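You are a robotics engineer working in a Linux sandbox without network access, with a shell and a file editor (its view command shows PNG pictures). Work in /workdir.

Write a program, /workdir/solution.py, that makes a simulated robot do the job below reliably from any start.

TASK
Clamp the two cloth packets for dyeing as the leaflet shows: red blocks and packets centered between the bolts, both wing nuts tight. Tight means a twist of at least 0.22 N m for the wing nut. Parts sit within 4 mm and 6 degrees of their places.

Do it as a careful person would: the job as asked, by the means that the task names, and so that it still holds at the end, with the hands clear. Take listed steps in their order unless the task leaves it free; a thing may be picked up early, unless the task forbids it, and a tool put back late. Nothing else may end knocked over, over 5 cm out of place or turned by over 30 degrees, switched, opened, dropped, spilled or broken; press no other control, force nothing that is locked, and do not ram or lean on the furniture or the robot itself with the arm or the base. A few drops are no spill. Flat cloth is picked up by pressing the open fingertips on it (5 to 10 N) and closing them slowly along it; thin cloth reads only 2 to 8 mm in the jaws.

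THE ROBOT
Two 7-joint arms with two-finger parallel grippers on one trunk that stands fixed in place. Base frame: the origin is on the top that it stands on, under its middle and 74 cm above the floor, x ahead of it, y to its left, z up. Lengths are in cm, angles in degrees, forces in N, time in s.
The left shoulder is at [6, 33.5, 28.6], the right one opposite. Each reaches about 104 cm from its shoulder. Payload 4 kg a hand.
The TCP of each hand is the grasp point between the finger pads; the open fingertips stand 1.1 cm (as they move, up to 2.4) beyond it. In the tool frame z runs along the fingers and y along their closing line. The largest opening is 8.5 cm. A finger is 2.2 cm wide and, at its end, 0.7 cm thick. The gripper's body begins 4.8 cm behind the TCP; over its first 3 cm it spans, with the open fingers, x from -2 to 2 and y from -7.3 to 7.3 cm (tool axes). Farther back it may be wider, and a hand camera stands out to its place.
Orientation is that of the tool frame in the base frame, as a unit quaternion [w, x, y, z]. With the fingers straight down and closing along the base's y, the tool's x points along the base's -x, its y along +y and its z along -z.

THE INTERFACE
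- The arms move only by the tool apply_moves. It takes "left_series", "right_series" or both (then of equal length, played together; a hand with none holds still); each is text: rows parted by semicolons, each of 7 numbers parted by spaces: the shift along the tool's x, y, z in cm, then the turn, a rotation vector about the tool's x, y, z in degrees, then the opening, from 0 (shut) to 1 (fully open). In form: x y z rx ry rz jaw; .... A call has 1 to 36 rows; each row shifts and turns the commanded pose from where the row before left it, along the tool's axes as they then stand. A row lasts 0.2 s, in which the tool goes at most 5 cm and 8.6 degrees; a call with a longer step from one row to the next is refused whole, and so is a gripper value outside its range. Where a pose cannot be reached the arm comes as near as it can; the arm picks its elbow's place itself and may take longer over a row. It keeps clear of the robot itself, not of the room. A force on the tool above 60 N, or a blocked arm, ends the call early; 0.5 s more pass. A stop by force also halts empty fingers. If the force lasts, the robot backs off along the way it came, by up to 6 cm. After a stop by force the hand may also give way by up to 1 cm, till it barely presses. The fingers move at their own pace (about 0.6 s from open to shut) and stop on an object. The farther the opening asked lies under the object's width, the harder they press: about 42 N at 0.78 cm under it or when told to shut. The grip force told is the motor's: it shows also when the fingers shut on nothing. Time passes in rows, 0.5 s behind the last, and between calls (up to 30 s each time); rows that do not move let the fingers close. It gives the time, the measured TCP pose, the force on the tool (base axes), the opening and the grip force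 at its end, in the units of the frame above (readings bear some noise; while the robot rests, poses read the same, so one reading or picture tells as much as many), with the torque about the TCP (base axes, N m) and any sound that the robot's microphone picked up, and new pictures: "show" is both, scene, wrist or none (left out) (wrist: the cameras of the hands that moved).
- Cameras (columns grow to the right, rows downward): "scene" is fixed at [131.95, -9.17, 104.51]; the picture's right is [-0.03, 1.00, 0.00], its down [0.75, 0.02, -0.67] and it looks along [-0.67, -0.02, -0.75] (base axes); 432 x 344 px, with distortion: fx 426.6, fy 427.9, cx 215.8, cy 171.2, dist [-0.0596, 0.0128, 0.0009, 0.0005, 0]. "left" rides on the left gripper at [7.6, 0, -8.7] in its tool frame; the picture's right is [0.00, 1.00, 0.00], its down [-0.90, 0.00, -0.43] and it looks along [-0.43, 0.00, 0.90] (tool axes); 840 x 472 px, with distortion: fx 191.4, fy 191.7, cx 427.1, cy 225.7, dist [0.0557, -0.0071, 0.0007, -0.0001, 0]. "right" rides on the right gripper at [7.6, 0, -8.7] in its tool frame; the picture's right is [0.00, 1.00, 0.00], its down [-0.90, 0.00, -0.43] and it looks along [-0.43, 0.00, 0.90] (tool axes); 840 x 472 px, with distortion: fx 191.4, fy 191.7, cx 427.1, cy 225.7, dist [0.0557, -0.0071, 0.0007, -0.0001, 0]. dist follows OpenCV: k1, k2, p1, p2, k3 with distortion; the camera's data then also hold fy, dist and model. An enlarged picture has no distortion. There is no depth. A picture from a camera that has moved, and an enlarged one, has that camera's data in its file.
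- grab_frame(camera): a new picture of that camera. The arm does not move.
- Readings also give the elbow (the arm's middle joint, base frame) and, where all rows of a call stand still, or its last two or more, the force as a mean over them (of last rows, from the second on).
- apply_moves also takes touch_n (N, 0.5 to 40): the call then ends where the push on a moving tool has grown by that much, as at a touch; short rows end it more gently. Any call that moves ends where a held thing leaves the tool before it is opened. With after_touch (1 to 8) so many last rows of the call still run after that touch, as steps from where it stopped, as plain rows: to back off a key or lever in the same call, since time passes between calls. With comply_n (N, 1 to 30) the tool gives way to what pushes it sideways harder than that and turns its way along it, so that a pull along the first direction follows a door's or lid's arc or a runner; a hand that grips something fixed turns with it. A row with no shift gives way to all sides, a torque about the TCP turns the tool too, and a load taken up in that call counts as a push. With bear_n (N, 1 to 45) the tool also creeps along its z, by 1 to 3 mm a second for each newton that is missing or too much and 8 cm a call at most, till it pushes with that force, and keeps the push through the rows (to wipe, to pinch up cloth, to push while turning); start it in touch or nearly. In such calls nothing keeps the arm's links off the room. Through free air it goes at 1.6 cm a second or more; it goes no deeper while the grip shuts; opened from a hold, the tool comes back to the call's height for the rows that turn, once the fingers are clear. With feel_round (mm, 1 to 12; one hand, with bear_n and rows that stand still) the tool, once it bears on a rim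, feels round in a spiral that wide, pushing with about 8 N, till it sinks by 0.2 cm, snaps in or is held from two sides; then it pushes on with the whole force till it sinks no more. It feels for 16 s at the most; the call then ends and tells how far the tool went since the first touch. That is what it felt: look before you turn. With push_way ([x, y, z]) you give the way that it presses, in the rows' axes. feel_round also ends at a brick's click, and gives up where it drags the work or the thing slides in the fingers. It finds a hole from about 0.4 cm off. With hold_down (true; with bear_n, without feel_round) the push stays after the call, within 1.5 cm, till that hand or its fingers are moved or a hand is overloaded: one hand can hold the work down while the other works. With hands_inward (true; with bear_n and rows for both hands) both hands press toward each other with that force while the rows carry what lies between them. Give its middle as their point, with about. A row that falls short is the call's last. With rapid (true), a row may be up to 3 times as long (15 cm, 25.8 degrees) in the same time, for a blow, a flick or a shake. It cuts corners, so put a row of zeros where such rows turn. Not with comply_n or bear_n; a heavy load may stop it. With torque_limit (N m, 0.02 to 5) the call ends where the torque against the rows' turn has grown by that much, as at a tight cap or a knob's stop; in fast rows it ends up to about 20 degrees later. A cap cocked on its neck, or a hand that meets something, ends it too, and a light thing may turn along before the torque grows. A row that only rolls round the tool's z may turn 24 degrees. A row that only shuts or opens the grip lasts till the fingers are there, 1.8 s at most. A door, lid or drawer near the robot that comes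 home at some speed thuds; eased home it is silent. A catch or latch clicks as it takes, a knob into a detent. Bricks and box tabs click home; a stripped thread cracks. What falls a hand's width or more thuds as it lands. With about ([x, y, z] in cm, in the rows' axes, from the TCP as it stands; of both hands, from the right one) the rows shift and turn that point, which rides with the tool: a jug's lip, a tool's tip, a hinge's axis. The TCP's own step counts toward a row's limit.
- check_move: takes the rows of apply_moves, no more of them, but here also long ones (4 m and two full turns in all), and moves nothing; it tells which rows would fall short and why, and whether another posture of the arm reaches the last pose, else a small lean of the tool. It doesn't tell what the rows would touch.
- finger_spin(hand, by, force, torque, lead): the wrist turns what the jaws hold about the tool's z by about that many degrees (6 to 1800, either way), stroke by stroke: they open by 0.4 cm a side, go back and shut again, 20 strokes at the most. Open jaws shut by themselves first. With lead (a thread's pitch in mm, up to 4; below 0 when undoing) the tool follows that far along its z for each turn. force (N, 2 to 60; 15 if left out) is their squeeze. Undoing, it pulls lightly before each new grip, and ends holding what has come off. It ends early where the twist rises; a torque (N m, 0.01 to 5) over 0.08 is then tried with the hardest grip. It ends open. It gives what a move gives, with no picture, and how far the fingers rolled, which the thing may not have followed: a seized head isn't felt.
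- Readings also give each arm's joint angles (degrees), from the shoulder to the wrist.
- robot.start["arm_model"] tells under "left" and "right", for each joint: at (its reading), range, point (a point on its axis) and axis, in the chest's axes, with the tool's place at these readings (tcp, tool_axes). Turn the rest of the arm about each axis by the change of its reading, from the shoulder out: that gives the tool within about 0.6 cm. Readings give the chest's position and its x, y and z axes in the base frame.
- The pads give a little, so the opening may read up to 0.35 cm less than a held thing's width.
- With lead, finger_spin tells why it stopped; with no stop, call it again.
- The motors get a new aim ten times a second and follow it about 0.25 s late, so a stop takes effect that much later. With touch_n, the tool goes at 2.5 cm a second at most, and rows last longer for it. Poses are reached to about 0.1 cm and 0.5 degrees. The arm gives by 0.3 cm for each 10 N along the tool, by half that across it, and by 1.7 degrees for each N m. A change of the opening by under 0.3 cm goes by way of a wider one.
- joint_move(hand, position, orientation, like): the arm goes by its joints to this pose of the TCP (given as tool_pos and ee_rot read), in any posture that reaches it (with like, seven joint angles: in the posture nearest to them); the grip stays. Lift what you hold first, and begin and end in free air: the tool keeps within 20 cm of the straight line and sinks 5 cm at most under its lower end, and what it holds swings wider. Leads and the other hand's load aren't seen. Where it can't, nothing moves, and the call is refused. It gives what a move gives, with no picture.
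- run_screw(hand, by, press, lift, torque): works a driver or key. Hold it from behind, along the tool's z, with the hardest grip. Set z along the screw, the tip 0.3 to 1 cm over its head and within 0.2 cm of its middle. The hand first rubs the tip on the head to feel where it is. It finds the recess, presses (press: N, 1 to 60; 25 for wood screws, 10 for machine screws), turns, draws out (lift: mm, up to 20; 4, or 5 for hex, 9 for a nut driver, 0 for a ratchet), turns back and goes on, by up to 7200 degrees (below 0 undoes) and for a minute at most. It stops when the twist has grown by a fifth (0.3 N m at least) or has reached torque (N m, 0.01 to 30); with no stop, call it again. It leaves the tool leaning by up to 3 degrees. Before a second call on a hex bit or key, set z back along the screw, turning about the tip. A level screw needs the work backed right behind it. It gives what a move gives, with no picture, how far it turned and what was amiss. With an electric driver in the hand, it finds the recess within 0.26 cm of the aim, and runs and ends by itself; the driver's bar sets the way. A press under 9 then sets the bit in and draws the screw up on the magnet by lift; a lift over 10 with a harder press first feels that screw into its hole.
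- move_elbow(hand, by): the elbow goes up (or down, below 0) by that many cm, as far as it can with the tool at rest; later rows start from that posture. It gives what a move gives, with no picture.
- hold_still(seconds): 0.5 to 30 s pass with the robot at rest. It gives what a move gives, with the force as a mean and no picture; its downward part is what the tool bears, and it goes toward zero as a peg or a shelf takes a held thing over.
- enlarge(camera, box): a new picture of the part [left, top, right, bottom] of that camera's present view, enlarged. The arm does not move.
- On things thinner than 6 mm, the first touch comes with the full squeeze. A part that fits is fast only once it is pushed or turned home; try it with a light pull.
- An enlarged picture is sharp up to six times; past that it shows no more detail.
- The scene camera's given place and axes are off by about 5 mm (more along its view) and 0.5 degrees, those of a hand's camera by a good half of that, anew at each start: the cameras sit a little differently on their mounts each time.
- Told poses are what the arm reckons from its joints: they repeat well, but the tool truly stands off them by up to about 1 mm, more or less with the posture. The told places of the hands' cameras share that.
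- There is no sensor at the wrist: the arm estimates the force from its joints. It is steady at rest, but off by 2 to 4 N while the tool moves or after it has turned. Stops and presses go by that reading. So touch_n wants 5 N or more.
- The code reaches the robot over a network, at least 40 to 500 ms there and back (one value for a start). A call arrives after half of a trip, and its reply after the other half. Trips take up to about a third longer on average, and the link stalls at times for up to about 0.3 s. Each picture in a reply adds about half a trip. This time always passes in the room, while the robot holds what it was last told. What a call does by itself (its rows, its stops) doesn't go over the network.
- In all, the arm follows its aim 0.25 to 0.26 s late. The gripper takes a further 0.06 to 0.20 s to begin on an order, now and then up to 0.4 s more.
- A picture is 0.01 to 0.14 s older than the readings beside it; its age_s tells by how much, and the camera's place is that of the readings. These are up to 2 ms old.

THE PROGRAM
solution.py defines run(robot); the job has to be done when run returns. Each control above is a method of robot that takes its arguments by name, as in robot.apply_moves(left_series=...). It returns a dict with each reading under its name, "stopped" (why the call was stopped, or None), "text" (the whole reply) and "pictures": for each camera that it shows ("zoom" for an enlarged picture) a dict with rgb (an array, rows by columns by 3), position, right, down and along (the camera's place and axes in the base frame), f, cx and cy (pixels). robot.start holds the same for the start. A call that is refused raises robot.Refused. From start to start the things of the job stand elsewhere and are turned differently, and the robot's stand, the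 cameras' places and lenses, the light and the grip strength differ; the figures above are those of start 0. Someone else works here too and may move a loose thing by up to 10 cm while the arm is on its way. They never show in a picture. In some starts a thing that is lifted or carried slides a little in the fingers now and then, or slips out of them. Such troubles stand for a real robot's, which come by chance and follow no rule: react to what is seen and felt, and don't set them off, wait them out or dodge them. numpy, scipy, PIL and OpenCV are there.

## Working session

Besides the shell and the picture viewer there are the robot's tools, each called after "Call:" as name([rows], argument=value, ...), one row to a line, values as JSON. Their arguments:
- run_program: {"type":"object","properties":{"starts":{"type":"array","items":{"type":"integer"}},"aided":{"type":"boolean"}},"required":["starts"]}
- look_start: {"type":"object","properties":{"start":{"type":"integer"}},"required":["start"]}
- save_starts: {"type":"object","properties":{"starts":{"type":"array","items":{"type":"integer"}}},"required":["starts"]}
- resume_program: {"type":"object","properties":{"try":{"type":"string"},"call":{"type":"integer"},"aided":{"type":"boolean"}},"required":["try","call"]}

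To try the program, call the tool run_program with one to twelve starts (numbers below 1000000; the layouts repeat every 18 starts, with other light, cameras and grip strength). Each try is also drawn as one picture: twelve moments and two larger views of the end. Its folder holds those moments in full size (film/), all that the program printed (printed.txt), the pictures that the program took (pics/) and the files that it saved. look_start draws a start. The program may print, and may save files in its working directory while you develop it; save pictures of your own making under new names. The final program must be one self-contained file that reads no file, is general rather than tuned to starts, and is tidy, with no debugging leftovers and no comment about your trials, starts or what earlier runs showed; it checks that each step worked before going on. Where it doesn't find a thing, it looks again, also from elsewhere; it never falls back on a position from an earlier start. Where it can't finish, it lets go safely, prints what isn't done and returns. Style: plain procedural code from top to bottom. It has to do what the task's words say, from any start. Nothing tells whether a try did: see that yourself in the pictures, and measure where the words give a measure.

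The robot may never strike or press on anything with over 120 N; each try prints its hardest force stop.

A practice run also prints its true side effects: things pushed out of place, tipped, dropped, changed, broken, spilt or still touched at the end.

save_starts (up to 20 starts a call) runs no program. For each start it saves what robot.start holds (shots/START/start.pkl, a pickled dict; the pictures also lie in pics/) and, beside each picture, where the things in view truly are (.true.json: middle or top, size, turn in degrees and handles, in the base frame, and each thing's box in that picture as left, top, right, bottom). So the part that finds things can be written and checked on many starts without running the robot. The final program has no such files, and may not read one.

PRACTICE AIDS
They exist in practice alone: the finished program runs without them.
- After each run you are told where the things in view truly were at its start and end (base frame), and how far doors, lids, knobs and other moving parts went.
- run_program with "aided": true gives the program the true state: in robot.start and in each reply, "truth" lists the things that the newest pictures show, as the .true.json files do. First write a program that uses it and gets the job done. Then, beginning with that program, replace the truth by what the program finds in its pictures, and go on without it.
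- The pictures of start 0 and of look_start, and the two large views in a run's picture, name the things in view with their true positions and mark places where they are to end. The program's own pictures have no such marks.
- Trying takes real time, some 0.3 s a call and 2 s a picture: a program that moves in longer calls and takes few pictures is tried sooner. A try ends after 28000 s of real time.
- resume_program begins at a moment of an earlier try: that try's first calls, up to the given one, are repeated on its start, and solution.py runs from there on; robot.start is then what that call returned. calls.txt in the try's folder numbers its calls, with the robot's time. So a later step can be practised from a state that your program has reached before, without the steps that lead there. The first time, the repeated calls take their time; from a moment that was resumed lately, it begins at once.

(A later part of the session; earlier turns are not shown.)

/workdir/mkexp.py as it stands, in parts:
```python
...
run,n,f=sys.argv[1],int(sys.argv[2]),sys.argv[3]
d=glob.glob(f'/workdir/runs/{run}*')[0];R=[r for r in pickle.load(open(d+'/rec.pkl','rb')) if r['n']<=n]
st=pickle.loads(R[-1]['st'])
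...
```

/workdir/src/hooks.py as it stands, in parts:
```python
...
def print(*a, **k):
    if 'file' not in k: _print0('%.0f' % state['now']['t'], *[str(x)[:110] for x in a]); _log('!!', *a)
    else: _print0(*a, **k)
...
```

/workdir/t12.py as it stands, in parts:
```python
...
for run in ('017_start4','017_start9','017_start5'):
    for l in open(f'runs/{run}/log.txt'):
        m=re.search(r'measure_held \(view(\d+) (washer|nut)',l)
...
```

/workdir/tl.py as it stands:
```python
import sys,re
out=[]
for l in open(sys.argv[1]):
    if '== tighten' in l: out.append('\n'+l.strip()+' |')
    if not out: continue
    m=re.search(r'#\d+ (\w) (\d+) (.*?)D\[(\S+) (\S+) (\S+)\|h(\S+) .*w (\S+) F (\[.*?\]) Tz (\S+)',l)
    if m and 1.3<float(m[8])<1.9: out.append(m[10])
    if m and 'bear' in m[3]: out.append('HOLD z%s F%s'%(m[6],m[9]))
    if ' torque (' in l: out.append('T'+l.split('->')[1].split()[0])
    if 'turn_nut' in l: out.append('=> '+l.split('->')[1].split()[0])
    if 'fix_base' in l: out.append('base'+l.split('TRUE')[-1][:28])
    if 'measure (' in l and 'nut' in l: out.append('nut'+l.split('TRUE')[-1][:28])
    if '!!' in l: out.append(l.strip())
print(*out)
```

Call:
run_program(starts=[360,364,365,367,368,369,370,371,372,374,376,377], aided=true)

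```text
start 360: the program ran to its end; ended at 807 s after 457 calls; force stops 0; side effects: none; picture: runs/025_start360/film.png
truly, at the start (base frame, cm): resist block middle [38.5, -23.0, 1.8], turned 45.0 degrees; cloth packet middle [23.7, -13.8, 1.9], turned 48.0 degrees; cloth packet middle [30.5, -20.9, 1.9], turned -136.0 degrees; resist block middle [32.9, -29.4, 1.8], turned 45.0 degrees; clamp bar middle [57.4, -10.9, 1.9], turned 46.0 degrees; steel washer middle [66.1, 4.6, 2.0], turned 45.0 degrees; steel washer middle [60.5, 10.2, 2.0], turned 45.0 degrees; wing nut middle [71.8, 10.2, 2.2], turned 65.0 degrees; wing nut middle [66.1, 14.5, 2.2], turned -179.0 degrees; clamp leaflet middle [24.6, 17.9, 13.3], turned 42.0 degrees; clamp base middle [43.5, -1.1, 6.4], turned 45.0 degrees; project board middle [46.3, -3.9, 1.0], turned 45.0 degrees
truly, at the end (base frame, cm): resist block middle [43.6, -0.9, 3.9], turned 87.0 degrees; cloth packet middle [43.6, -0.9, 5.4], turned 43.0 degrees; cloth packet middle [43.6, -0.9, 7.0], turned -137.0 degrees; resist block middle [43.5, -0.9, 8.4], turned 73.0 degrees; clamp bar middle [43.5, -0.9, 9.9], turned 43.0 degrees; steel washer middle [37.7, -6.4, 10.7], turned 126.0 degrees; steel washer middle [49.4, 4.4, 10.8], turned 130.0 degrees; wing nut middle [49.4, 4.5, 12.0], turned -62.0 degrees; wing nut middle [37.7, -6.4, 11.9], turned 26.0 degrees; yarn cake middle [47.7, 72.5, 3.0], turned 18.0 degrees; clamp leaflet middle [24.6, 17.9, 13.3], turned 42.0 degrees
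406 Trying again: the nut is no longer where it was
415 Trying again: the nut is no longer where it was
796 Done: the packets are clamped and both wing nuts are tight.

start 364: the program ran to its end; ended at 1033 s after 594 calls; force stops 0; side effects: none; picture: runs/025_start364/film.png
truly, at the start (base frame, cm): resist block middle [62.6, -24.4, 1.8], turned 45.0 degrees; cloth packet middle [46.5, -28.0, 1.9], turned 93.0 degrees; cloth packet middle [55.0, -28.0, 1.9], turned 86.0 degrees; resist block middle [64.0, -32.5, 1.8], turned 90.0 degrees; clamp bar middle [72.8, -15.3, 1.6], turned 91.0 degrees; steel washer middle [63.5, 15.0, 2.0], turned 90.0 degrees; steel washer middle [55.5, 15.0, 2.0], turned 90.0 degrees; wing nut middle [63.5, 23.0, 2.2], turned 110.0 degrees; wing nut middle [53.6, 23.3, 2.2], turned 9.0 degrees; clamp leaflet middle [23.2, 1.5, 13.3], turned 98.0 degrees; clamp base middle [51.5, -5.0, 6.4], turned 90.0 degrees; project board middle [55.5, -5.0, 1.0], turned 90.0 degrees
truly, at the end (base frame, cm): cloth packet middle [50.9, -4.6, 5.4], turned 81.0 degrees; cloth packet middle [51.1, -4.6, 7.0], turned 82.0 degrees; clamp bar middle [51.1, -5.0, 9.9], turned 83.0 degrees; steel washer middle [50.0, -12.9, 10.7], turned 38.0 degrees; steel washer middle [51.8, 3.0, 10.8], turned 125.0 degrees; wing nut middle [51.9, 3.1, 12.0], turned -18.0 degrees; wing nut middle [50.0, -12.8, 11.9], turned -158.0 degrees; clamp base middle [51.0, -4.9, 6.4], turned 83.0 degrees; project board middle [55.7, -5.0, 1.0], turned 90.0 degrees; clamp leaflet middle [23.2, 1.5, 13.3], turned 98.0 degrees
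109 Trying again: the yellow packet is no longer where it was
441 Trying again: the nut is no longer where it was
452 Trying again: the nut is no longer where it was
462 Trying again: the nut is no longer where it was
1024 Done: the packets are clamped and both wing nuts are tight.

start 365: the program ran to its end; ended at 892 s after 508 calls; force stops 0; side effects: none; picture: runs/025_start365/film.png
truly, at the start (base frame, cm): resist block middle [76.0, -21.6, 1.8], turned 135.0 degrees; cloth packet middle [66.9, -38.8, 1.9], turned 2.0 degrees; cloth packet middle [72.8, -30.4, 1.9], turned 131.0 degrees; resist block middle [82.4, -27.2, 1.8], turned 135.0 degrees; clamp bar middle [65.7, -11.1, 1.9], turned 119.0 degrees; steel washer middle [48.4, 6.0, 2.0], turned 135.0 degrees; steel washer middle [42.8, 0.4, 2.0], turned 135.0 degrees; wing nut middle [42.7, 9.2, 2.2], turned 84.0 degrees; wing nut middle [37.1, 6.0, 2.2], turned 175.0 degrees; clamp leaflet middle [41.3, -41.6, 13.3], turned 131.0 degrees; clamp base middle [54.1, -16.6, 6.4], turned 135.0 degrees; project board middle [56.9, -13.8, 1.0], turned 135.0 degrees; yellow t-shirt middle [4.0, 14.0, 3.2], its own corners (two of the hem, then the upper outer ends) [[9.2, 19.9, 0.1], [4.8, 14.2, 0.1], [-6.5, 17.4, 0.1], [13.3, 12.4, 0.1]], the middle of its top edge [-3.5, 9.6, 0.5], 20% lying open
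truly, at the end (base frame, cm): resist block middle [52.9, -15.6, 8.4], turned 52.0 degrees; cloth packet middle [53.2, -16.2, 5.4], turned -48.0 degrees; cloth packet middle [53.2, -16.5, 7.0], turned 132.0 degrees; resist block middle [53.5, -16.6, 3.9], turned 53.0 degrees; clamp bar middle [53.7, -16.8, 9.9], turned 129.0 degrees; steel washer middle [58.8, -23.1, 10.7], turned 94.0 degrees; steel washer middle [48.8, -10.6, 10.9], turned 109.0 degrees; wing nut middle [48.7, -10.7, 12.0], turned 57.0 degrees; wing nut middle [58.8, -23.1, 11.8], turned 42.0 degrees; clamp leaflet middle [41.3, -41.6, 13.3], turned 131.0 degrees; clamp base middle [53.8, -16.9, 6.4], turned 129.0 degrees
59 Trying again: the block is no longer where it was
881 Done: the packets are clamped and both wing nuts are tight.

start 367: the program ran to its end; ended at 843 s after 450 calls; force stops 0; side effects: none; picture: runs/025_start367/film.png
truly, at the start (base frame, cm): resist block middle [63.5, -24.0, 1.8], turned 90.0 degrees; cloth packet middle [46.5, -28.0, 1.9], turned 93.0 degrees; cloth packet middle [55.0, -28.0, 1.9], turned 86.0 degrees; resist block middle [64.9, -31.3, 1.8], turned -72.0 degrees; clamp bar middle [60.6, -4.2, 1.9], turned -88.0 degrees; steel washer middle [63.5, 15.0, 2.0], turned 90.0 degrees; steel washer middle [55.5, 15.0, 2.0], turned 90.0 degrees; wing nut middle [62.7, 22.2, 2.2], turned 78.0 degrees; wing nut middle [56.7, 21.5, 2.2], turned 38.0 degrees; clamp leaflet middle [22.9, 1.5, 13.3], turned 85.0 degrees; clamp base middle [51.5, -5.0, 6.4], turned 90.0 degrees; project board middle [55.5, -5.0, 1.0], turned 90.0 degrees
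truly, at the end (base frame, cm): resist block middle [50.6, -3.1, 8.4], turned 164.0 degrees; cloth packet middle [50.5, -4.2, 5.4], turned 88.0 degrees; cloth packet middle [50.5, -4.1, 7.0], turned 88.0 degrees; clamp bar middle [50.6, -4.6, 9.9], turned -96.0 degrees; steel washer middle [49.7, -12.5, 10.6], turned 35.0 degrees; steel washer middle [51.5, 3.4, 10.9], turned 121.0 degrees; wing nut middle [49.7, -12.5, 11.8], turned 36.0 degrees; wing nut middle [51.5, 3.4, 12.1], turned 145.0 degrees; clamp base middle [50.6, -4.6, 6.4], turned 83.0 degrees; project board middle [55.6, -5.0, 1.0], turned 90.0 degrees; clamp leaflet middle [22.9, 1.5, 13.3], turned 85.0 degrees
833 Done: the packets are clamped and both wing nuts are tight.

start 368: the program ran to its end; ended at 1060 s after 591 calls; force stops 0; side effects: none; picture: runs/025_start368/film.png
truly, at the start (base frame, cm): resist block middle [64.5, -22.2, 1.8], turned -144.0 degrees; cloth packet middle [46.5, -28.0, 1.9], turned 93.0 degrees; cloth packet middle [55.0, -28.0, 1.9], turned 86.0 degrees; resist block middle [64.0, -32.5, 1.8], turned 90.0 degrees; clamp bar middle [72.6, 3.7, 1.7], turned -91.0 degrees; steel washer middle [63.5, 15.0, 2.0], turned 90.0 degrees; steel washer middle [55.5, 15.0, 2.0], turned 90.0 degrees; wing nut middle [63.4, 21.1, 2.2], turned 61.0 degrees; wing nut middle [55.5, 23.0, 2.2], turned 130.0 degrees; clamp base middle [51.5, -5.0, 6.4], turned 90.0 degrees; clamp leaflet middle [23.3, -2.9, 13.3], turned 83.0 degrees; project board middle [55.5, -5.0, 1.0], turned 90.0 degrees; yellow t-shirt middle [37.7, 52.1, 3.2], its own corners (two of the hem, then the upper outer ends) [[45.6, 52.5, 0.1], [38.4, 51.7, 0.1], [32.8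, 61.9, 0.1], [43.2, 44.4, 0.1]], the middle of its top edge [29.3, 54.3, 0.5], 20% lying open
truly, at the end (base frame, cm): resist block middle [50.8, -3.6, 8.4], turned -89.0 degrees; cloth packet middle [50.9, -4.7, 5.4], turned 83.0 degrees; cloth packet middle [51.0, -4.6, 7.0], turned 83.0 degrees; clamp bar middle [50.8, -4.6, 9.9], turned -97.0 degrees; steel washer middle [50.1, -12.6, 10.8], turned 33.0 degrees; steel washer middle [53.1, 2.6, 10.8], turned 51.0 degrees; wing nut middle [51.7, 3.3, 11.9], turned 107.0 degrees; wing nut middle [50.0, -12.6, 11.9], turned -159.0 degrees; yellow t-shirt middle [37.7, 52.1, 3.2], its own corners (two of the hem, then the upper outer ends) [[45.6, 52.5, 0.1], [38.4, 51.7, 0.1], [32.8, 61.9, 0.1], [43.2, 44.4, 0.1]], the middle of its top edge [29.3, 54.3, 0.5], 20% lying open
49 Trying again: the block is no longer where it was
872 Trying again: the fingers did not close well on a nut
929 Trying again: the fingers did not close well on a nut
1048 Done: the packets are clamped and both wing nuts are tight.

start 369: the program ran to its end; ended at 981 s after 544 calls; force stops 0; side effects: none; picture: runs/025_start369/film.png
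truly, at the start (base frame, cm): resist block middle [41.1, -20.6, 1.8], turned 45.0 degrees; cloth packet middle [27.2, -10.3, 1.9], turned 48.0 degrees; cloth packet middle [33.2, -16.3, 1.9], turned 41.0 degrees; resist block middle [36.4, -25.8, 1.8], turned 45.0 degrees; clamp bar middle [77.9, 8.6, 1.9], turned -133.0 degrees; steel washer middle [69.7, 8.1, 2.0], turned 45.0 degrees; steel washer middle [64.0, 13.8, 2.0], turned 45.0 degrees; wing nut middle [75.3, 13.8, 2.2], turned 65.0 degrees; wing nut middle [68.9, 17.7, 2.2], turned -154.0 degrees; clamp leaflet middle [24.1, 14.6, 13.3], turned 47.0 degrees; clamp base middle [47.0, 2.5, 6.4], turned 45.0 degrees; project board middle [49.9, -0.4, 1.0], turned 45.0 degrees
truly, at the end (base frame, cm): resist block middle [47.3, 3.0, 3.9], turned 73.0 degrees; cloth packet middle [47.3, 2.9, 5.4], turned 43.0 degrees; cloth packet middle [47.4, 3.0, 7.0], turned 43.0 degrees; resist block middle [47.5, 3.1, 8.4], turned 73.0 degrees; clamp bar middle [47.2, 2.8, 9.9], turned -138.0 degrees; steel washer middle [41.2, -2.6, 10.7], turned 53.0 degrees; steel washer middle [53.2, 8.1, 10.8], turned 60.0 degrees; wing nut middle [41.2, -2.6, 11.9], turned 24.0 degrees; wing nut middle [53.1, 8.1, 12.0], turned -100.0 degrees; yellow t-shirt middle [77.6, 52.6, 3.2], its own corners (two of the hem, then the upper outer ends) [[83.5, 47.3, 0.1], [77.8, 51.8, 0.1], [81.1, 63.0, 0.1], [76.1, 43.3, 0.1]], the middle of its top edge [73.3, 60.1, 0.5], 20% lying open; yarn cake middle [51.3, 76.0, 3.0], turned 18.0 degrees
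308 Trying again: the nut has shifted in the fingers
499 Trying again: the bolt is no longer where it was
970 Done: the packets are clamped and both wing nuts are tight.

start 370: the program ran to its end; ended at 1012 s after 567 calls; force stops 0; side effects: none; picture: runs/025_start370/film.png
truly, at the start (base frame, cm): resist block middle [63.5, -24.0, 1.8], turned 90.0 degrees; cloth packet middle [45.4, -27.3, 1.9], turned -75.0 degrees; cloth packet middle [55.0, -28.0, 1.9], turned 86.0 degrees; resist block middle [64.0, -32.5, 1.8], turned 90.0 degrees; clamp bar middle [71.2, -6.5, 1.9], turned -94.0 degrees; steel washer middle [63.5, 15.0, 2.0], turned 90.0 degrees; steel washer middle [55.5, 15.0, 2.0], turned 90.0 degrees; wing nut middle [63.5, 23.0, 2.2], turned 110.0 degrees; wing nut middle [55.5, 23.0, 2.2], turned 130.0 degrees; clamp leaflet middle [25.3, 1.8, 13.3], turned 94.0 degrees; clamp base middle [51.5, -5.0, 6.4], turned 90.0 degrees; project board middle [55.5, -5.0, 1.0], turned 90.0 degrees
truly, at the end (base frame, cm): cloth packet middle [51.5, -4.5, 5.4], turned 81.0 degrees; cloth packet middle [51.5, -4.4, 7.0], turned 80.0 degrees; resist block middle [51.5, -3.1, 8.4], turned 163.0 degrees; clamp bar middle [51.3, -4.5, 9.9], turned -94.0 degrees; steel washer middle [50.8, -12.5, 10.7], turned 39.0 degrees; steel washer middle [51.8, 3.4, 10.8], turned 126.0 degrees; wing nut middle [50.7, -12.6, 11.9], turned 68.0 degrees; wing nut middle [51.7, 3.4, 11.9], turned -54.0 degrees; yellow t-shirt middle [37.7, 52.1, 3.2], its own corners (two of the hem, then the upper outer ends) [[45.6, 52.6, 0.1], [38.4, 51.7, 0.1], [32.7, 61.9, 0.1], [43.2, 44.4, 0.1]], the middle of its top edge [29.3, 54.3, 0.5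], 20% lying open
138 Trying again: the block is no longer where it was
188 Trying again: a move was stopped: stopped in row 9 (right hand): the held thing left the tool; the commanded pose is now the
994 Done: the packets are clamped and both wing nuts are tight.

start 371: the program ran to its end; ended at 698 s after 363 calls; force stops 0; side effects: none; picture: runs/025_start371/film.png
truly, at the start (base frame, cm): resist block middle [58.5, -19.0, 1.8], turned 90.0 degrees; cloth packet middle [41.5, -23.0, 1.9], turned 93.0 degrees; cloth packet middle [50.0, -23.0, 1.9], turned 86.0 degrees; resist block middle [57.7, -28.9, 1.8], turned -40.0 degrees; clamp bar middle [62.2, 1.3, 1.9], turned -63.0 degrees; steel washer middle [58.5, 20.0, 2.0], turned 90.0 degrees; steel washer middle [50.5, 20.0, 2.0], turned 90.0 degrees; wing nut middle [58.5, 28.0, 2.2], turned 110.0 degrees; wing nut middle [50.5, 28.0, 2.2], turned 130.0 degrees; clamp base middle [46.5, 0.0, 6.4], turned 90.0 degrees; project board middle [50.5, 0.0, 1.0], turned 90.0 degrees; clamp leaflet middle [17.4, -5.1, 13.3], turned 94.0 degrees
truly, at the end (base frame, cm): resist block middle [46.5, 0.3, 4.0], turned 162.0 degrees; cloth packet middle [46.7, 0.4, 5.4], turned 87.0 degrees; cloth packet middle [46.6, 0.4, 7.0], turned 87.0 degrees; resist block middle [46.6, 0.5, 8.4], turned 47.0 degrees; clamp bar middle [46.5, 0.4, 9.9], turned -93.0 degrees; steel washer middle [46.1, -7.6, 10.8], turned 39.0 degrees; steel washer middle [46.8, 8.4, 10.8], turned 131.0 degrees; wing nut middle [40.5, 24.7, 1.9], turned 46.0 degrees; wing nut middle [46.8, 8.4, 12.0], turned 25.0 degrees; yellow t-shirt middle [32.7, 57.1, 3.2], its own corners (two of the hem, then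 the upper outer ends) [[40.6, 57.6, 0.1], [33.4, 56.7, 0.1], [27.7, 66.9, 0.1], [38.2, 49.4, 0.1]], the middle of its top edge [24.3, 59.3, 0.5], 20% lying open
114 Trying again: the yellow packet is no longer where it was
472 Trying again: a move was stopped: stopped in row 2 (left hand): the held thing left the tool; the commanded pose is now the 
498 Trying again: the nut is no longer where it was
576 Trying again: the nut is no longer where it was
585 Trying again: the nut is no longer where it was
596 Trying again: the nut is no longer where it was
606 Trying again: the nut is no longer where it was
622 Trying again: the nut is no longer where it was
659 Trying again: the nut is no longer where it was
669 Trying again: the nut is no longer where it was
678 Trying again: the nut is no longer where it was
690 Trying again: the nut is no longer where it was
692 Gave up: the nut could not be put in its place. Not done: nut, tightening the nuts.

start 372: the program ran to its end; ended at 788 s after 409 calls; force stops 0; side effects: none; picture: runs/025_start372/film.png
truly, at the start (base frame, cm): resist block middle [42.1, -19.5, 1.8], turned 45.0 degrees; cloth packet middle [27.2, -10.3, 1.9], turned 48.0 degrees; cloth packet middle [33.2, -16.3, 1.9], turned 41.0 degrees; resist block middle [36.4, -25.8, 1.8], turned 45.0 degrees; clamp bar middle [57.8, -10.2, 1.9], turned -122.0 degrees; steel washer middle [69.7, 8.1, 2.0], turned 45.0 degrees; steel washer middle [64.0, 13.8, 2.0], turned 45.0 degrees; wing nut middle [75.3, 13.8, 2.2], turned 65.0 degrees; wing nut middle [69.7, 19.4, 2.2], turned 85.0 degrees; clamp leaflet middle [27.3, 22.2, 13.3], turned 46.0 degrees; clamp base middle [47.0, 2.5, 6.4], turned 45.0 degrees; project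 board middle [49.9, -0.4, 1.0], turned 45.0 degrees
truly, at the end (base frame, cm): resist block middle [47.0, 2.7, 8.4], turned 72.0 degrees; cloth packet middle [47.1, 2.7, 5.4], turned 42.0 degrees; cloth packet middle [47.0, 2.7, 7.0], turned 42.0 degrees; resist block middle [47.1, 2.8, 3.9], turned 72.0 degrees; clamp bar middle [47.0, 2.6, 9.9], turned -138.0 degrees; steel washer middle [41.1, -2.7, 10.7], turned 40.0 degrees; steel washer middle [53.0, 8.1, 10.8], turned 59.0 degrees; wing nut middle [41.2, -2.7, 11.9], turned -29.0 degrees; wing nut middle [53.0, 8.1, 11.9], turned 121.0 degrees; clamp leaflet middle [27.3, 22.2, 13.3], turned 46.0 degrees; yellow t-shirt middle [77.6, 52.6, 3.2], its own corners (two of the hem, then the upper outer ends) [[83.5, 47.3, 0.1], [77.8, 51.8, 0.1], [81.1, 63.0, 0.1], [76.1, 43.3, 0.1]], the middle of its top edge [73.3, 60.1, 0.5], 20% lying open; yarn cake middle [51.3, 76.0, 3.0], turned 18.0 degrees
268 Trying again: the washer does not go down to its place
284 Trying again: the washer is no longer where it was
775 Done: the packets are clamped and both wing nuts are tight.

start 374: the program ran to its end; ended at 659 s after 382 calls; force stops 0; side effects: none; picture: runs/025_start374/film.png
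truly, at the start (base frame, cm): resist block middle [43.7, -18.4, 1.8], turned -87.0 degrees; cloth packet middle [27.2, -10.3, 1.9], turned 48.0 degrees; cloth packet middle [33.2, -16.3, 1.9], turned 41.0 degrees; resist block middle [36.4, -25.8, 1.8], turned 45.0 degrees; clamp bar middle [52.8, -5.5, 1.9], turned -138.0 degrees; steel washer middle [69.7, 8.1, 2.0], turned 45.0 degrees; steel washer middle [64.0, 13.8, 2.0], turned 45.0 degrees; wing nut middle [75.3, 13.8, 2.2], turned 65.0 degrees; wing nut middle [71.4, 18.9, 2.2], turned 180.0 degrees; clamp leaflet middle [27.3, 21.5, 13.3], turned 42.0 degrees; clamp base middle [47.0, 2.5, 6.4], turned 45.0 degrees; project board middle [49.9, -0.4, 1.0], turned 45.0 degrees
truly, at the end (base frame, cm): resist block middle [47.1, 2.7, 4.0], turned -59.0 degrees; cloth packet middle [47.1, 2.6, 5.4], turned 45.0 degrees; cloth packet middle [47.1, 2.7, 7.0], turned 45.0 degrees; resist block middle [47.1, 2.6, 8.4], turned 74.0 degrees; clamp bar middle [47.1, 2.7, 9.9], turned -136.0 degrees; steel washer middle [41.4, -3.0, 10.8], turned 44.0 degrees; steel washer middle [52.7, 8.3, 10.8], turned 66.0 degrees; wing nut middle [39.9, 8.7, 1.9], turned -3.0 degrees; wing nut middle [52.8, 8.2, 12.0], turned -132.0 degrees; clamp leaflet middle [27.3, 21.5, 13.3], turned 42.0 degrees; yellow t-shirt middle [77.6, 52.6, 3.2], its own corners (two of the hem, then the upper outer ends) [[83.5, 47.3, 0.1], [77.8, 51.8, 0.1], [81.1, 63.0, 0.1], [76.1, 43.3, 0.1]], the middle of its top edge [73.3, 60.1, 0.5], 20% lying open; yarn cake middle [51.3, 76.0, 3.0], turned 18.0 degrees
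400 Trying again: the nut is no longer where it was
408 Trying again: the nut is no longer where it was
416 Trying again: the nut is no longer where it was
442 Trying again: the bolt is no longer where it was
524 Trying again: the fingers met something beside the nut
538 Trying again: the fingers met something beside the nut
554 Trying again: the fingers met something beside the nut
567 Trying again: the fingers met something beside the nut
585 Trying again: the fingers met something beside the nut
638 Trying again: the fingers met something beside the nut
654 Trying again: the fingers met something beside the nut
655 Gave up: the nut could not be put in its place. Not done: nut, tightening the nuts.

start 376: the program ran to its end; ended at 1047 s after 610 calls; force stops 0; side effects: none; picture: runs/025_start376/film.png
truly, at the start (base frame, cm): resist block middle [76.0, -21.6, 1.8], turned 135.0 degrees; cloth packet middle [66.8, -36.4, 1.9], turned 138.0 degrees; cloth packet middle [72.8, -30.4, 1.9], turned 131.0 degrees; resist block middle [82.4, -27.2, 1.8], turned 135.0 degrees; clamp bar middle [61.9, -4.7, 1.9], turned -56.0 degrees; steel washer middle [48.4, 6.0, 2.0], turned 135.0 degrees; steel washer middle [42.8, 0.4, 2.0], turned 135.0 degrees; wing nut middle [42.8, 11.7, 2.2], turned 155.0 degrees; wing nut middle [37.1, 6.0, 2.2], turned 175.0 degrees; clamp leaflet middle [41.3, -43.0, 13.3], turned 132.0 degrees; clamp base middle [54.1, -16.6, 6.4], turned 135.0 degrees; project board middle [56.9, -13.8, 1.0], turned 135.0 degrees
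truly, at the end (base frame, cm): resist block middle [54.1, -17.0, 3.9], turned 72.0 degrees; cloth packet middle [53.9, -16.9, 5.4], turned 133.0 degrees; cloth packet middle [54.1, -17.3, 7.0], turned 133.0 degrees; resist block middle [53.5, -17.1, 8.4], turned 97.0 degrees; clamp bar middle [54.1, -16.9, 9.9], turned -49.0 degrees; steel washer middle [59.3, -23.0, 10.8], turned 107.0 degrees; steel washer middle [48.7, -10.9, 10.8], turned 104.0 degrees; wing nut middle [48.7, -10.9, 11.9], turned 172.0 degrees; wing nut middle [59.2, -22.9, 11.9], turned -115.0 degrees; clamp leaflet middle [41.3, -43.0, 13.3], turned 132.0 degrees; clamp base middle [53.9, -16.9, 6.4], turned 131.0 degrees
1026 Done: the packets are clamped and both wing nuts are tight.

start 377: the program ran to its end; ended at 876 s after 487 calls; force stops 0; side effects: none; picture: runs/025_start377/film.png
truly, at the start (base frame, cm): resist block middle [38.5, -23.0, 1.8], turned 45.0 degrees; cloth packet middle [23.0, -15.6, 1.9], turned 47.0 degrees; cloth packet middle [29.7, -19.8, 1.9], turned 41.0 degrees; resist block middle [32.9, -29.4, 1.8], turned 45.0 degrees; clamp bar middle [53.0, -10.6, 1.9], turned 47.0 degrees; steel washer middle [66.1, 4.6, 2.0], turned 45.0 degrees; steel washer middle [60.5, 10.2, 2.0], turned 45.0 degrees; wing nut middle [71.8, 10.2, 2.2], turned 65.0 degrees; wing nut middle [67.1, 14.5, 2.2], turned 65.0 degrees; clamp leaflet middle [31.2, 23.1, 13.3], turned 46.0 degrees; clamp base middle [43.5, -1.1, 6.4], turned 45.0 degrees; project board middle [46.3, -3.9, 1.0], turned 45.0 degrees; yellow t-shirt middle [74.1, 49.0, 3.2], its own corners (two of the hem, then the upper outer ends) [[80.0, 43.8, 0.1], [74.3, 48.3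, 0.1], [77.6, 59.5, 0.1], [72.5, 39.7, 0.1]], the middle of its top edge [69.8, 56.5, 0.5], 20% lying open
truly, at the end (base frame, cm): resist block middle [43.5, -0.6, 3.9], turned 73.0 degrees; cloth packet middle [43.5, -0.6, 5.4], turned 43.0 degrees; cloth packet middle [43.5, -0.6, 7.0], turned 44.0 degrees; resist block middle [43.6, -0.6, 8.4], turned 82.0 degrees; clamp bar middle [43.5, -0.7, 9.9], turned 43.0 degrees; steel washer middle [37.6, -6.3, 10.7], turned 130.0 degrees; steel washer middle [49.3, 4.6, 10.8], turned 111.0 degrees; wing nut middle [49.3, 4.7, 12.0], turned -166.0 degrees; wing nut middle [37.6, -6.3, 11.9], turned 64.0 degrees; clamp leaflet middle [31.2, 23.1, 13.3], turned 46.0 degrees; yellow t-shirt middle [74.1, 49.0, 3.2], its own corners (two of the hem, then the upper outer ends) [[80.0, 43.8, 0.1], [74.3, 48.3, 0.1], [77.6, 59.5, 0.1], [72.5, 39.7, 0.1]], the middle of its top edge [69.8, 56.5, 0.5], 20% lying open; yarn cake middle [47.7, 72.5, 3.0], turned 18.0 degrees
405 Trying again: the nut is no longer where it was
429 Trying again: the bolt is no longer where it was
866 Done: the packets are clamped and both wing nuts are tight.
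```

```bash
cd /workdir; cat > fin.py <<'E'
"""fin.py RUNPREFIX : last true offsets of the parts in the base's frame (aided runs)"""
import sys,re,glob,numpy as np
for d in sorted(glob.glob('/workdir/runs/'+sys.argv[1]+'*')):
    P={};first=None
    def rep(P):
        b=P['base'];a=np.radians(b[3]);u=np.array([np.cos(a),np.sin(a)]);v=np.array([-u[1],u[0]])
        o=[]
        for k in ('blk0','pk0','pk1','blk1','bar'):
            if k in P:
                e=np.array(P[k][:2])-b[:2];o.append('%s(%.1f %.1f%s)'%(k,e@u,e@v,'' if 'blk' in k else ' %.0f'%((P[k][3]-b[3]+90)%180-90)))
        return 'y%.0f '%b[3]+' '.join(o)
    for l in open(d+'/log.txt'):
        if '== tighten' in l and first is None: first=rep(P)
        if 'truth' in l:
            for m in re.finditer(r'(p base| block|mp bar|packet)\((\S+) (\S+) (\S+) y(\S+) t(\S+)\)',l):
                x=[float(m[i]) for i in (2,3,4,5)];k={'p base':'base','mp bar':'bar'}.get(m[1])
                if m[1]==' block': k='blk0' if 3.7<x[2]<4.2 else 'blk1' if 8.1<x[2]<8.7 else None
                if m[1]=='packet': k='pk0' if 5.2<x[2]<5.6 else 'pk1' if 6.8<x[2]<7.2 else None
                if k:P[k]=x
    print(d[-12:],'before',first,'\n             after ',rep(P))
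E
python3 fin.py 025; for s in 367 370 365; do python3 tl.py runs/025_start$s/log.txt | sed 's/\(-\?[01]\.[0-9]* \)\{8,\}/… /g' | cut -c1-420; done
```

```text
025_start360 before y44 blk0(0.1 -0.1) pk0(0.2 0.1 0) pk1(0.2 0.1 0) blk1(0.2 -0.1) bar(0.1 0.1 0) 
             after  y43 blk0(0.1 -0.1) pk0(0.1 0.0 0) pk1(0.1 0.0 0) blk1(0.1 0.0) bar(0.1 0.1 0)
025_start364 before y89 blk0(0.1 0.2) pk0(0.1 0.2 -1) pk1(0.2 0.1 0) blk1(0.2 0.2) bar(0.1 0.1 0) 
             after  y83 blk0(0.3 0.1) pk0(0.3 0.1 -2) pk1(0.3 -0.1 -1) blk1(1.8 -0.1) bar(-0.1 -0.1 0)
025_start365 before y134 blk0(-0.1 0.2) pk0(0.0 -0.1 0) pk1(-0.1 0.2 -1) blk1(0.0 0.0) bar(0.1 0.1 -1) 
             after  y129 blk0(0.4 0.0) pk0(1.0 0.1 3) pk1(0.7 0.2 3) blk1(1.6 -0.1) bar(0.1 0.0 0)
025_start367 before y89 blk0(0.1 -0.2) pk0(0.0 -0.1 1) pk1(0.2 0.0 0) blk1(0.3 0.1) bar(0.0 0.0 1) 
             after  y83 blk0(-0.2 -0.9) pk0(0.4 0.1 5) pk1(0.5 0.2 5) blk1(1.5 0.2) bar(0.0 0.0 1)
025_start368 before y90 blk0(-0.1 -0.0) pk0(0.1 0.1 -1) pk1(0.1 0.1 -1) blk1(0.1 0.0) bar(-0.0 0.1 -1) 
             after  y84 blk0(-0.2 -0.6) pk0(0.0 0.0 -1) pk1(0.1 -0.1 -1) blk1(1.1 0.2) bar(0.1 0.1 -1)
025_start369 before y44 blk0(-0.1 0.1) pk0(-0.0 0.1 2) pk1(0.1 0.2 2) blk1(0.1 0.2) bar(0.1 0.2 0) 
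             after  y42 blk0(-0.2 0.1) pk0(0.2 0.1 1) pk1(0.3 0.1 0) blk1(0.5 0.1) bar(0.1 0.1 0)
025_start370 before y89 blk0(0.1 -0.2) pk0(0.1 -0.1 0) pk1(0.3 -0.1 0) blk1(0.3 0.0) bar(0.1 -0.1 0) 
             after  y87 blk0(-0.2 -0.3) pk0(0.1 -0.2 -6) pk1(0.2 -0.3 -7) blk1(1.5 -0.3) bar(0.1 -0.1 -1)
025_start371 before None 
             after  y87 blk0(-0.1 -0.1) pk0(0.0 -0.3 0) pk1(0.0 -0.2 0) blk1(0.1 -0.2) bar(0.0 -0.2 0)
025_start372 before y43 blk0(0.1 0.2) pk0(0.1 0.1 0) pk1(0.1 0.1 0) blk1(0.1 0.1) bar(0.0 0.0 0) 
             after  y42 blk0(0.1 0.1) pk0(0.0 0.0 0) pk1(-0.1 0.1 0) blk1(-0.1 0.1) bar(-0.1 -0.0 0)
025_start374 before None 
             after  y44 blk0(0.1 0.1) pk0(0.0 0.0 1) pk1(0.1 0.1 1) blk1(0.0 0.0) bar(0.1 0.1 0)
025_start376 before y134 blk0(-0.1 -0.1) pk0(-0.1 -0.1 0) pk1(-0.1 -0.1 0) blk1(-0.1 0.1) bar(0.1 0.1 1) 
             after  y131 blk0(-0.1 -0.0) pk0(0.0 0.0 2) pk1(-0.4 0.1 2) blk1(0.0 0.5) bar(-0.1 -0.2 0)
025_start377 before y44 blk0(0.1 0.1) pk0(0.1 0.1 -1) pk1(0.1 0.1 -1) blk1(0.2 0.1) bar(0.1 0.1 0) 
             after  y43 blk0(0.2 0.1) pk0(0.2 0.1 1) pk1(0.2 0.1 1) blk1(0.3 0.0) bar(0.1 0.0 0)

542.7 == tighten (-1) | base [51.4, -5.0, 6.4] y90.0 t0  HOLD z5.93 F[-4.2, 2.1, 11.4] nut [51.3, -13.0, 12.0] y66.0 t … T1.01 T-0.17 => True -0.06 -0.06 
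709.0 == tighten (1) | -0.06 base [50.7, -4.7, 6.4] y85.0 t0  base [50.7, -4.7, 6.4] y85.0 t0  HOLD z5.91 F[-0.6, -0.7, 12.3] 0.05 nut [51.4, 3.3, 12.1] y-70.0 t0 … T0.33 T… T0.45 T0.03 0.44 0.59 0.7 0.63 0.6 T0.45 T-0.04 => True 0.06 0.06 
793.2 == tighten (-1) | -0.16 base [50.8, -4.6, 6.4] y84.0 t0  HOLD z5.92 F[-4.5, 2.7, 11.3] 0.13 nut [50.0, -12.6, 11.8] y52.0 t 0.18 0.75 0.45 0.84 0.99 T0.71 T0.25 => True 0.03 -0.04 833.1 !! Done: the packets are clamped and both wing nuts are tight.

569.0 == tighten (-1) | base [51.4, -4.8, 6.4] y89.0 t0  HOLD z5.92 F[-3.5, 1.8, 11.7] nut [51.3, -12.8, 12.0] y-148.0 … T0.54 T-0.07 => True -0.46 -0.28 
725.5 == tighten (1) | -0.45 base [51.3, -4.7, 6.4] y88.0 t0  HOLD z5.88 F[-3.6, -1.8, 12.5] -0.35 nut [51.6, 3.3, 12.1] y128.0 t0 … T0.17 T-0.07 0.11 0.37 0.12 0.16 0.33 T0.13 T… T0.15 T0.06 => False -0.04 0.02 
814.3 == tighten (-1) | 0.05 base [51.3, -4.7, 6.4] y88.0 t0  HOLD z5.91 F[-2.9, 2.2, 12.2] 0.14 nut [51.0, -12.7, 11.8] y12.0 t … T0.05 T-0.15 0.1 1.13 T1.13 T-0.04 => True -0.22 -0.18 
883.8 == tighten (1) | -0.32 base [51.1, -4.7, 6.4] y86.0 t0  HOLD z5.86 F[-4.3, -1.4, 11.4] -0.16 nut [51.6, 3.3, 12.1] y23.0 t0  … T0.47 T-0.15 => True -0.15 -0.01 993.9 !! Done: the packets are clamped and both wing nuts are tight.

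583.8 == tighten (-1) | base [54.3, -16.5, 6.4] y134.0 t HOLD z5.89 F[-3.9, 3.1, 12.2] nut [59.8, -22.3, 11.9] y51.0 t … T1.19 T0.02 => True -0.29 -0.52 
695.4 == tighten (1) | -0.39 base [53.8, -16.8, 6.4] y130.0 t base [53.8, -16.8, 6.4] y130.0 t HOLD z5.88 F[-2.3, 0.6, 12.1] -0.25 nut [48.6, -10.7, 12.1] y-125.0 … T0.41 T0.14 0.18 0.25 T0.16 T-0.15 => False 0.01 -0.21 
774.1 == tighten (-1) | -0.24 base [53.9, -16.8, 6.4] y130.0 t HOLD z5.89 F[-4.9, 3.4, 12.1] 0.01 nut [59.0, -23.0, 11.8] y70.0 t 0.04 0.31 0.27 0.32 0.41 0.27 0.29 T0.12 T-0.18 0.13 0.33 0.33 0.25 0.35 T0.26 T-0.24 => True -0.18 -0.23 
828.8 == tighten (1) | -0.27 base [53.8, -16.9, 6.4] y129.0 t HOLD z5.88 F[-2.6, 0.1, 11.5] -0.19 nut [48.7, -10.7, 12.0] y83.0 t 0.06 0.28 0.52 0.51 0.32 T0.29 T0.09 0.17 0.46 0.28 0.42 0.39 T0.38 T-0.19 => True -0.13 -0.21 881.1 !! Done: the packets are clamped and both wing nuts are tight.
```

```bash
cd /workdir && python3 nl.py runs/025_start367/log.txt 560 2000 | grep -v 'w5\.\|w0.0' | cut -c1-100 | awk 'NR%1==0' | head -130
```

```text
564 r z13.83 h43.7 w1.44 Fz-1.1 T-0.03 | -122 66 b89 -90t0 51.2,-4.7
565 r z13.83 h38.8 w1.44 Fz-1.6 T-0.09 | -122 61 b89 -90t0 51.2,-4.7
566 r z13.82 h28.5 w1.44 Fz-0.5 T-0.19 | -122 51 b89 -90t0 51.2,-4.7
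568 r z13.82 h18.6 w1.44 Fz1.4 T0.0 | -122 41 b89 -90t0 51.2,-4.7
569 r z13.82 h8.5 w1.44 Fz-1.8 T-0.22 | -122 31 b89 -90t0 51.2,-4.7
571 r z13.82 h-1.3 w1.44 Fz-0.3 T-0.18 | -122 21 b89 -90t0 51.2,-4.7
572 r z13.81 h-11.4 w1.44 Fz-1.2 T-0.09 | -122 11 b89 -90t0 51.2,-4.7
574 r z13.81 h-21.5 w1.44 Fz-1.6 T-0.18 | -122 1 b89 -90t0 51.2,-4.7
575 r z13.81 h-31.3 w1.44 Fz-0.3 T-0.13 | -122 -9 b89 -90t0 51.2,-4.7
576 r z13.80 h-41.7 w1.44 Fz-1.3 T-0.03 | -122 -19 b89 -90t0 51.2,-4.7
578 r z13.81 h-51.5 w1.44 Fz-0.6 T-0.08 | -122 -29 b89 -90t0 51.2,-4.7
579 r z13.83 h-61.6 w1.44 Fz1.1 T-0.32 | -122 -39 b89 -90t0 51.3,-4.7
581 r z13.83 h-71.6 w1.44 Fz-1.3 T-0.15 | -122 -49 b89 -90t0 51.3,-4.7
586 r z13.86 h108.6 w1.44 Fz-3.0 T-0.42 | -122 -49 b89 -90t0 51.3,-4.7
587 r z13.85 h98.8 w1.44 Fz-0.8 T-0.13 | -122 -59 b89 -90t0 51.3,-4.7
589 r z13.84 h88.5 w1.44 Fz-2.8 T-0.16 | -122 -69 b89 -90t0 51.3,-4.7
590 r z13.84 h78.6 w1.44 Fz-2.5 T-0.22 | -122 -79 b89 -90t0 51.3,-4.7
592 r z13.83 h68.7 w1.44 Fz-1.2 T-0.14 | -122 -89 b89 -90t0 51.3,-4.7
593 r z13.83 h58.7 w1.44 Fz-1.1 T0.01 | -122 -99 b89 -90t0 51.3,-4.7
595 r z13.83 h48.7 w1.44 Fz-1.4 T-0.08 | -122 -109 b89 -90t0 51.3,-4.7
596 r z13.83 h38.5 w1.44 Fz-0.2 T0.05 | -122 -119 b89 -90t0 51.3,-4.7
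598 r z13.83 h28.7 w1.44 Fz0.8 T-0.11 | -122 -129 b89 -90t0 51.3,-4.7
599 r z13.83 h18.6 w1.44 Fz-1.6 T-0.28 | -122 -139 b89 -90t0 51.3,-4.7
600 r z13.82 h8.7 w1.44 Fz-1.5 T-0.29 | -122 -149 b89 -90t0 51.3,-4.7
602 r z13.82 h-1.6 w1.44 Fz-0.7 T0.05 | -122 -159 b89 -90t0 51.3,-4.8
603 r z13.82 h-11.1 w1.44 Fz0.4 T-0.31 | -122 -169 b89 -90t0 51.3,-4.8
605 r z13.80 h-21.3 w1.44 Fz-0.5 T-0.1 | -122 -179 b89 -90t0 51.3,-4.8
606 r z13.84 h-31.1 w1.44 Fz-1.8 T-0.07 | -123 171 b89 -90t0 51.3,-4.7
608 r z13.84 h-41.3 w1.44 Fz0.1 T0.05 | -123 161 b89 -90t0 51.3,-4.7
609 r z13.84 h-51.3 w1.44 Fz-2.3 T-0.13 | -123 151 b89 -90t0 51.3,-4.7
611 r z13.82 h-61.5 w1.44 Fz-0.9 T-0.14 | -123 141 b89 -90t0 51.3,-4.8
612 r z13.82 h-71.3 w1.44 Fz-0.6 T-0.39 | -123 131 b89 -90t0 51.3,-4.8
617 r z13.86 h108.8 w1.44 Fz-2.3 T-0.18 | -123 131 b89 -90t0 51.3,-4.8
619 r z13.84 h98.6 w1.44 Fz-2.0 T-0.22 | -123 121 b89 -90t0 51.3,-4.8
620 r z13.83 h88.7 w1.44 Fz-2.1 T-0.24 | -123 111 b89 -90t0 51.3,-4.8
622 r z13.83 h78.6 w1.44 Fz-2.8 T-0.21 | -123 101 b89 -90t0 51.3,-4.8
623 r z13.82 h68.8 w1.44 Fz-0.8 T-0.16 | -123 91 b89 -90t0 51.3,-4.8
624 r z13.82 h58.6 w1.44 Fz-1.7 T0.04 | -123 81 b89 -90t0 51.3,-4.8
626 r z13.82 h48.7 w1.44 Fz-3.2 T-0.21 | -123 71 b89 -90t0 51.3,-4.8
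627 r z13.81 h38.5 w1.44 Fz-1.7 T-0.03 | -123 61 b89 -90t0 51.3,-4.8
629 r z13.81 h28.8 w1.44 Fz-0.4 T-0.22 | -123 51 b89 -90t0 51.3,-4.8
630 r z13.81 h18.4 w1.44 Fz1.0 T-0.21 | -123 41 b89 -90t0 51.3,-4.8
632 r z13.81 h8.8 w1.44 Fz0.3 T-0.35 | -123 31 b89 -90t0 51.3,-4.8
633 r z13.84 h-1.5 w1.44 Fz-0.4 T-0.14 | -123 21 b89 -90t0 51.3,-4.8
635 r z13.81 h-11.3 w1.44 Fz-2.1 T-0.09 | -123 11 b89 -90t0 51.3,-4.8
636 r z13.82 h-21.3 w1.44 Fz0.4 T-0.11 | -123 1 b89 -90t0 51.3,-4.8
638 r z13.82 h-31.4 w1.44 Fz-2.2 T0.07 | -123 -9 b89 -90t1 51.3,-4.8
639 r z13.83 h-41.6 w1.44 Fz-1.5 T-0.16 | -123 -19 b89 -90t1 51.3,-4.8
640 r z13.82 h-51.4 w1.44 Fz-2.1 T-0.06 | -123 -29 b89 -90t1 51.3,-4.8
642 r z13.81 h-61.6 w1.44 Fz-2.1 T0.02 | -123 -39 b89 -90t1 51.3,-4.8
643 r z13.85 h-71.3 w1.44 Fz-0.4 T-0.08 | -123 -49 b89 -90t1 51.3,-4.8
649 r z13.87 h108.7 w1.44 Fz0.1 T-0.17 | 
650 r z13.87 h98.6 w1.44 Fz-3.0 T0.01 | -123 -59 b89 -90t1 51.3,-4.8
652 r z13.86 h88.5 w1.44 Fz-2.5 T-0.15 | -123 -69 b89 -90t1 51.3,-4.8
653 r z13.86 h78.8 w1.44 Fz-2.6 T-0.15 | -123 -79 b89 -90t1 51.3,-4.8
654 r z13.85 h68.7 w1.44 Fz-2.6 T-0.03 | -123 -89 b89 -90t1 51.3,-4.8
656 r z13.85 h58.4 w1.44 Fz-0.6 T-0.16 | -123 -99 b89 -90t1 51.3,-4.8
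657 r z13.84 h48.5 w1.44 Fz-1.0 T-0.14 | -123 -109 b89 -90t1 51.3,-4.8
659 r z13.84 h38.6 w1.44 Fz-1.8 T-0.06 | -123 -119 b89 -90t1 51.3,-4.8
660 r z13.84 h28.7 w1.44 Fz-0.8 T-0.03 | -123 -129 b89 -90t1 51.3,-4.7
662 r z13.83 h18.5 w1.44 Fz-0.7 T-0.21 | -123 -139 b89 -90t1 51.3,-4.7
663 r z13.83 h8.5 w1.44 Fz0.5 T-0.11 | -123 -149 b89 -90t1 51.3,-4.7
665 r z13.83 h-1.1 w1.44 Fz0.4 T0.03 | -123 -159 b89 -90t1 51.3,-4.8
666 r z13.82 h-11.5 w1.44 Fz-1.4 T-0.28 | -123 -169 b89 -90t1 51.3,-4.7
668 r z13.80 h-21.2 w1.44 Fz0.9 T-0.14 | -123 -179 b89 -90t1 51.3,-4.7
669 r z13.80 h-31.1 w1.44 Fz-0.8 T-0.04 | -123 171 b89 -90t1 51.3,-4.6
670 r z13.82 h-41.5 w1.44 Fz0.0 T-0.11 | -124 161 b89 -90t1 51.3,-4.6
672 r z13.80 h-51.4 w1.44 Fz-2.5 T-0.11 | -124 151 b89 -90t1 51.3,-4.6
674 r z13.82 h-61.2 w1.44 Fz-2.0 T-0.18 | -122 142 b89 -90t1 51.3,-4.6
675 r z13.80 h-71.6 w1.44 Fz-1.9 T-0.06 | -122 132 b89 -90t1 51.3,-4.5
681 r z13.85 h108.7 w1.44 Fz-1.9 T-0.27 | -122 132 b89 -90t1 51.3,-4.3
682 r z13.83 h98.8 w1.44 Fz1.6 T-0.28 | -125 122 b89 -90t1 51.3,-4.3
684 r z13.83 h88.9 w1.44 Fz-1.1 T-0.15 | -127 112 b89 -90t1 51.3,-4.2
685 r z13.82 h78.7 w1.44 Fz-0.9 T-0.19 | -127 101 b89 -90t1 51.3,-4.2
687 r z13.81 h68.7 w1.44 Fz-2.1 T-0.12 | -127 91 b89 -90t1 51.3,-4.2
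688 r z13.83 h58.9 w1.44 Fz-0.3 T-0.12 | -115 82 b89 -90t1 51.3,-4.1
690 r z13.82 h48.7 w1.44 Fz-0.2 T-0.19 | -113 72 b89 -90t1 51.2,-4.0
691 r z13.84 h38.8 w1.44 Fz3.5 T0.05 | -109 62 b89 -91t1 51.3,-3.9
692 r z13.81 h28.8 w1.44 Fz0.6 T-0.24 | -98 52 b89 -91t1 51.2,-3.8
694 r z13.81 h18.6 w1.44 Fz-1.5 T-0.12 | -95 42 b89 -91t1 51.2,-3.9
695 r z13.81 h9.3 w1.44 Fz-0.5 T0.33 | -94 34 b89 -91t1 51.2,-3.9
697 r z14.02 h1.0 w1.67 Fz5.3 T1.27 | -95 31 b86 -94t5 51.3,-3.6
699 torque (right) -> 1.01  c0.0 | 
704 torque (right) -> -0.17  c0.0 | 
707 l z8.81 h-0.3 w1.48 Fz0.4 T-0.06 | 
709 == tighten (1) | 
734 l z13.97 h-92.4 w1.44 Fz0.1 T0.13 | -68 45 b85 -95t1 50.6,-3.4
735 l z13.97 h-97.5 w1.44 Fz0.5 T0.07 | -73 46 b85 -95t1 50.6,-3.4
736 l z13.98 h-107.4 w1.44 Fz-1.1 T0.12 | -73 47 b85 -95t1 50.7,-3.4
738 l z13.97 h-117.3 w1.44 Fz-0.2 T0.06 | -93 47 b85 -95t1 50.7,-3.4
739 l z13.97 h-127.2 w1.44 Fz-0.7 T-0.06 | -103 47 b85 -95t1 50.7,-3.4
744 l z13.94 h52.6 w1.48 Fz-1.9 T0.21 | 
746 l z13.94 h42.8 w1.48 Fz-1.0 T0.3 | -113 47 b85 -95t1 50.7,-3.4
747 l z13.93 h37.7 w1.48 Fz-0.6 T0.35 | -118 47 b85 -96t1 50.7,-3.4
748 l z13.92 h32.6 w1.48 Fz0.3 T0.51 | -123 47 b85 -96t1 50.7,-3.4
749 l z13.92 h27.7 w1.48 Fz-0.3 T0.39 | -128 47 b85 -96t1 50.7,-3.4
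752 torque (left) -> 0.33  c0.0 | 
756 torque (left) -> 0.15  c0.0 | 
757 l z13.94 h27.5 w1.44 Fz-0.4 T0.15 | 
759 l z13.93 h17.8 w1.44 Fz-0.9 T0.46 | -138 47 b85 -96t1 50.7,-3.4
760 l z13.93 h7.7 w1.44 Fz-1.6 T0.5 | -148 47 b85 -96t1 50.7,-3.4
762 l z13.93 h-2.1 w1.44 Fz-0.2 T0.45 | -158 47 b85 -96t1 50.7,-3.4
763 l z13.93 h-12.2 w1.44 Fz-0.8 T0.41 | -168 47 b85 -96t1 50.7,-3.4
764 l z13.92 h-21.8 w1.44 Fz-0.2 T0.57 | -177 47 b85 -96t1 50.7,-3.4
766 l z13.92 h-31.9 w1.48 Fz-0.4 T0.57 | 173 47 b85 -96t1 50.7,-3.4
767 l z13.92 h-36.9 w1.48 Fz-0.8 T0.56 | 168 47 b85 -96t1 50.7,-3.4
768 l z13.92 h-41.8 w1.48 Fz-0.4 T0.64 | 163 47 b85 -96t1 50.7,-3.4
770 l z13.92 h-46.7 w1.48 Fz0.3 T0.63 | 159 47 b85 -96t1 50.7,-3.4
772 torque (left) -> 0.45  c0.0 | 
776 torque (left) -> 0.03  c0.0 | 
777 l z13.95 h-47.1 w1.48 Fz0.0 T0.44 | 158 47 b85 -96t1 50.7,-3.3
779 l z13.94 h-56.9 w1.48 Fz-0.4 T0.59 | 149 48 b85 -96t1 50.8,-3.3
780 l z13.94 h-61.8 w1.48 Fz-2.0 T0.7 | 144 48 b85 -96t1 50.8,-3.3
781 l z13.94 h-66.5 w1.48 Fz-0.6 T0.63 | 139 48 b85 -96t1 50.8,-3.3
782 l z13.94 h-71.7 w1.48 Fz-1.0 T0.6 | 134 48 b84 -96t1 50.8,-3.3
785 torque (left) -> 0.45  c0.0 | 
788 torque (left) -> -0.04  c0.0 | 
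792 r z8.80 h-5.4 w1.48 Fz-2.2 T0.06 | 
793 == tighten (-1) | 
818 r z13.73 h29.0 w1.44 Fz-1.8 T0.18 | 
819 r z13.76 h25.0 w1.48 Fz-0.7 T0.75 | 140 50 b84 -96t1 50.8,-3.2
820 r z13.82 h19.7 w1.48 Fz0.9 T0.45 | 141 45 b83 -96t2 50.8,-3.2
821 r z13.82 h15.1 w1.48 Fz2.4 T0.84 | 142 41 b83 -96t2 50.8,-3.2
822 r z13.81 h10.6 w1.51 Fz2.0 T0.99 | 144 37 b83 -96t2 50.8,-3.2
825 torque (right) -> 0.71  c0.0 | 
828 torque (right) -> 0.25  c0.0 | 
831 l z8.78 h-5.2 w1.48 Fz-0.8 T0.03 | 
833 !! Done: the packets are clamped and both wing nuts are tight. | 
```

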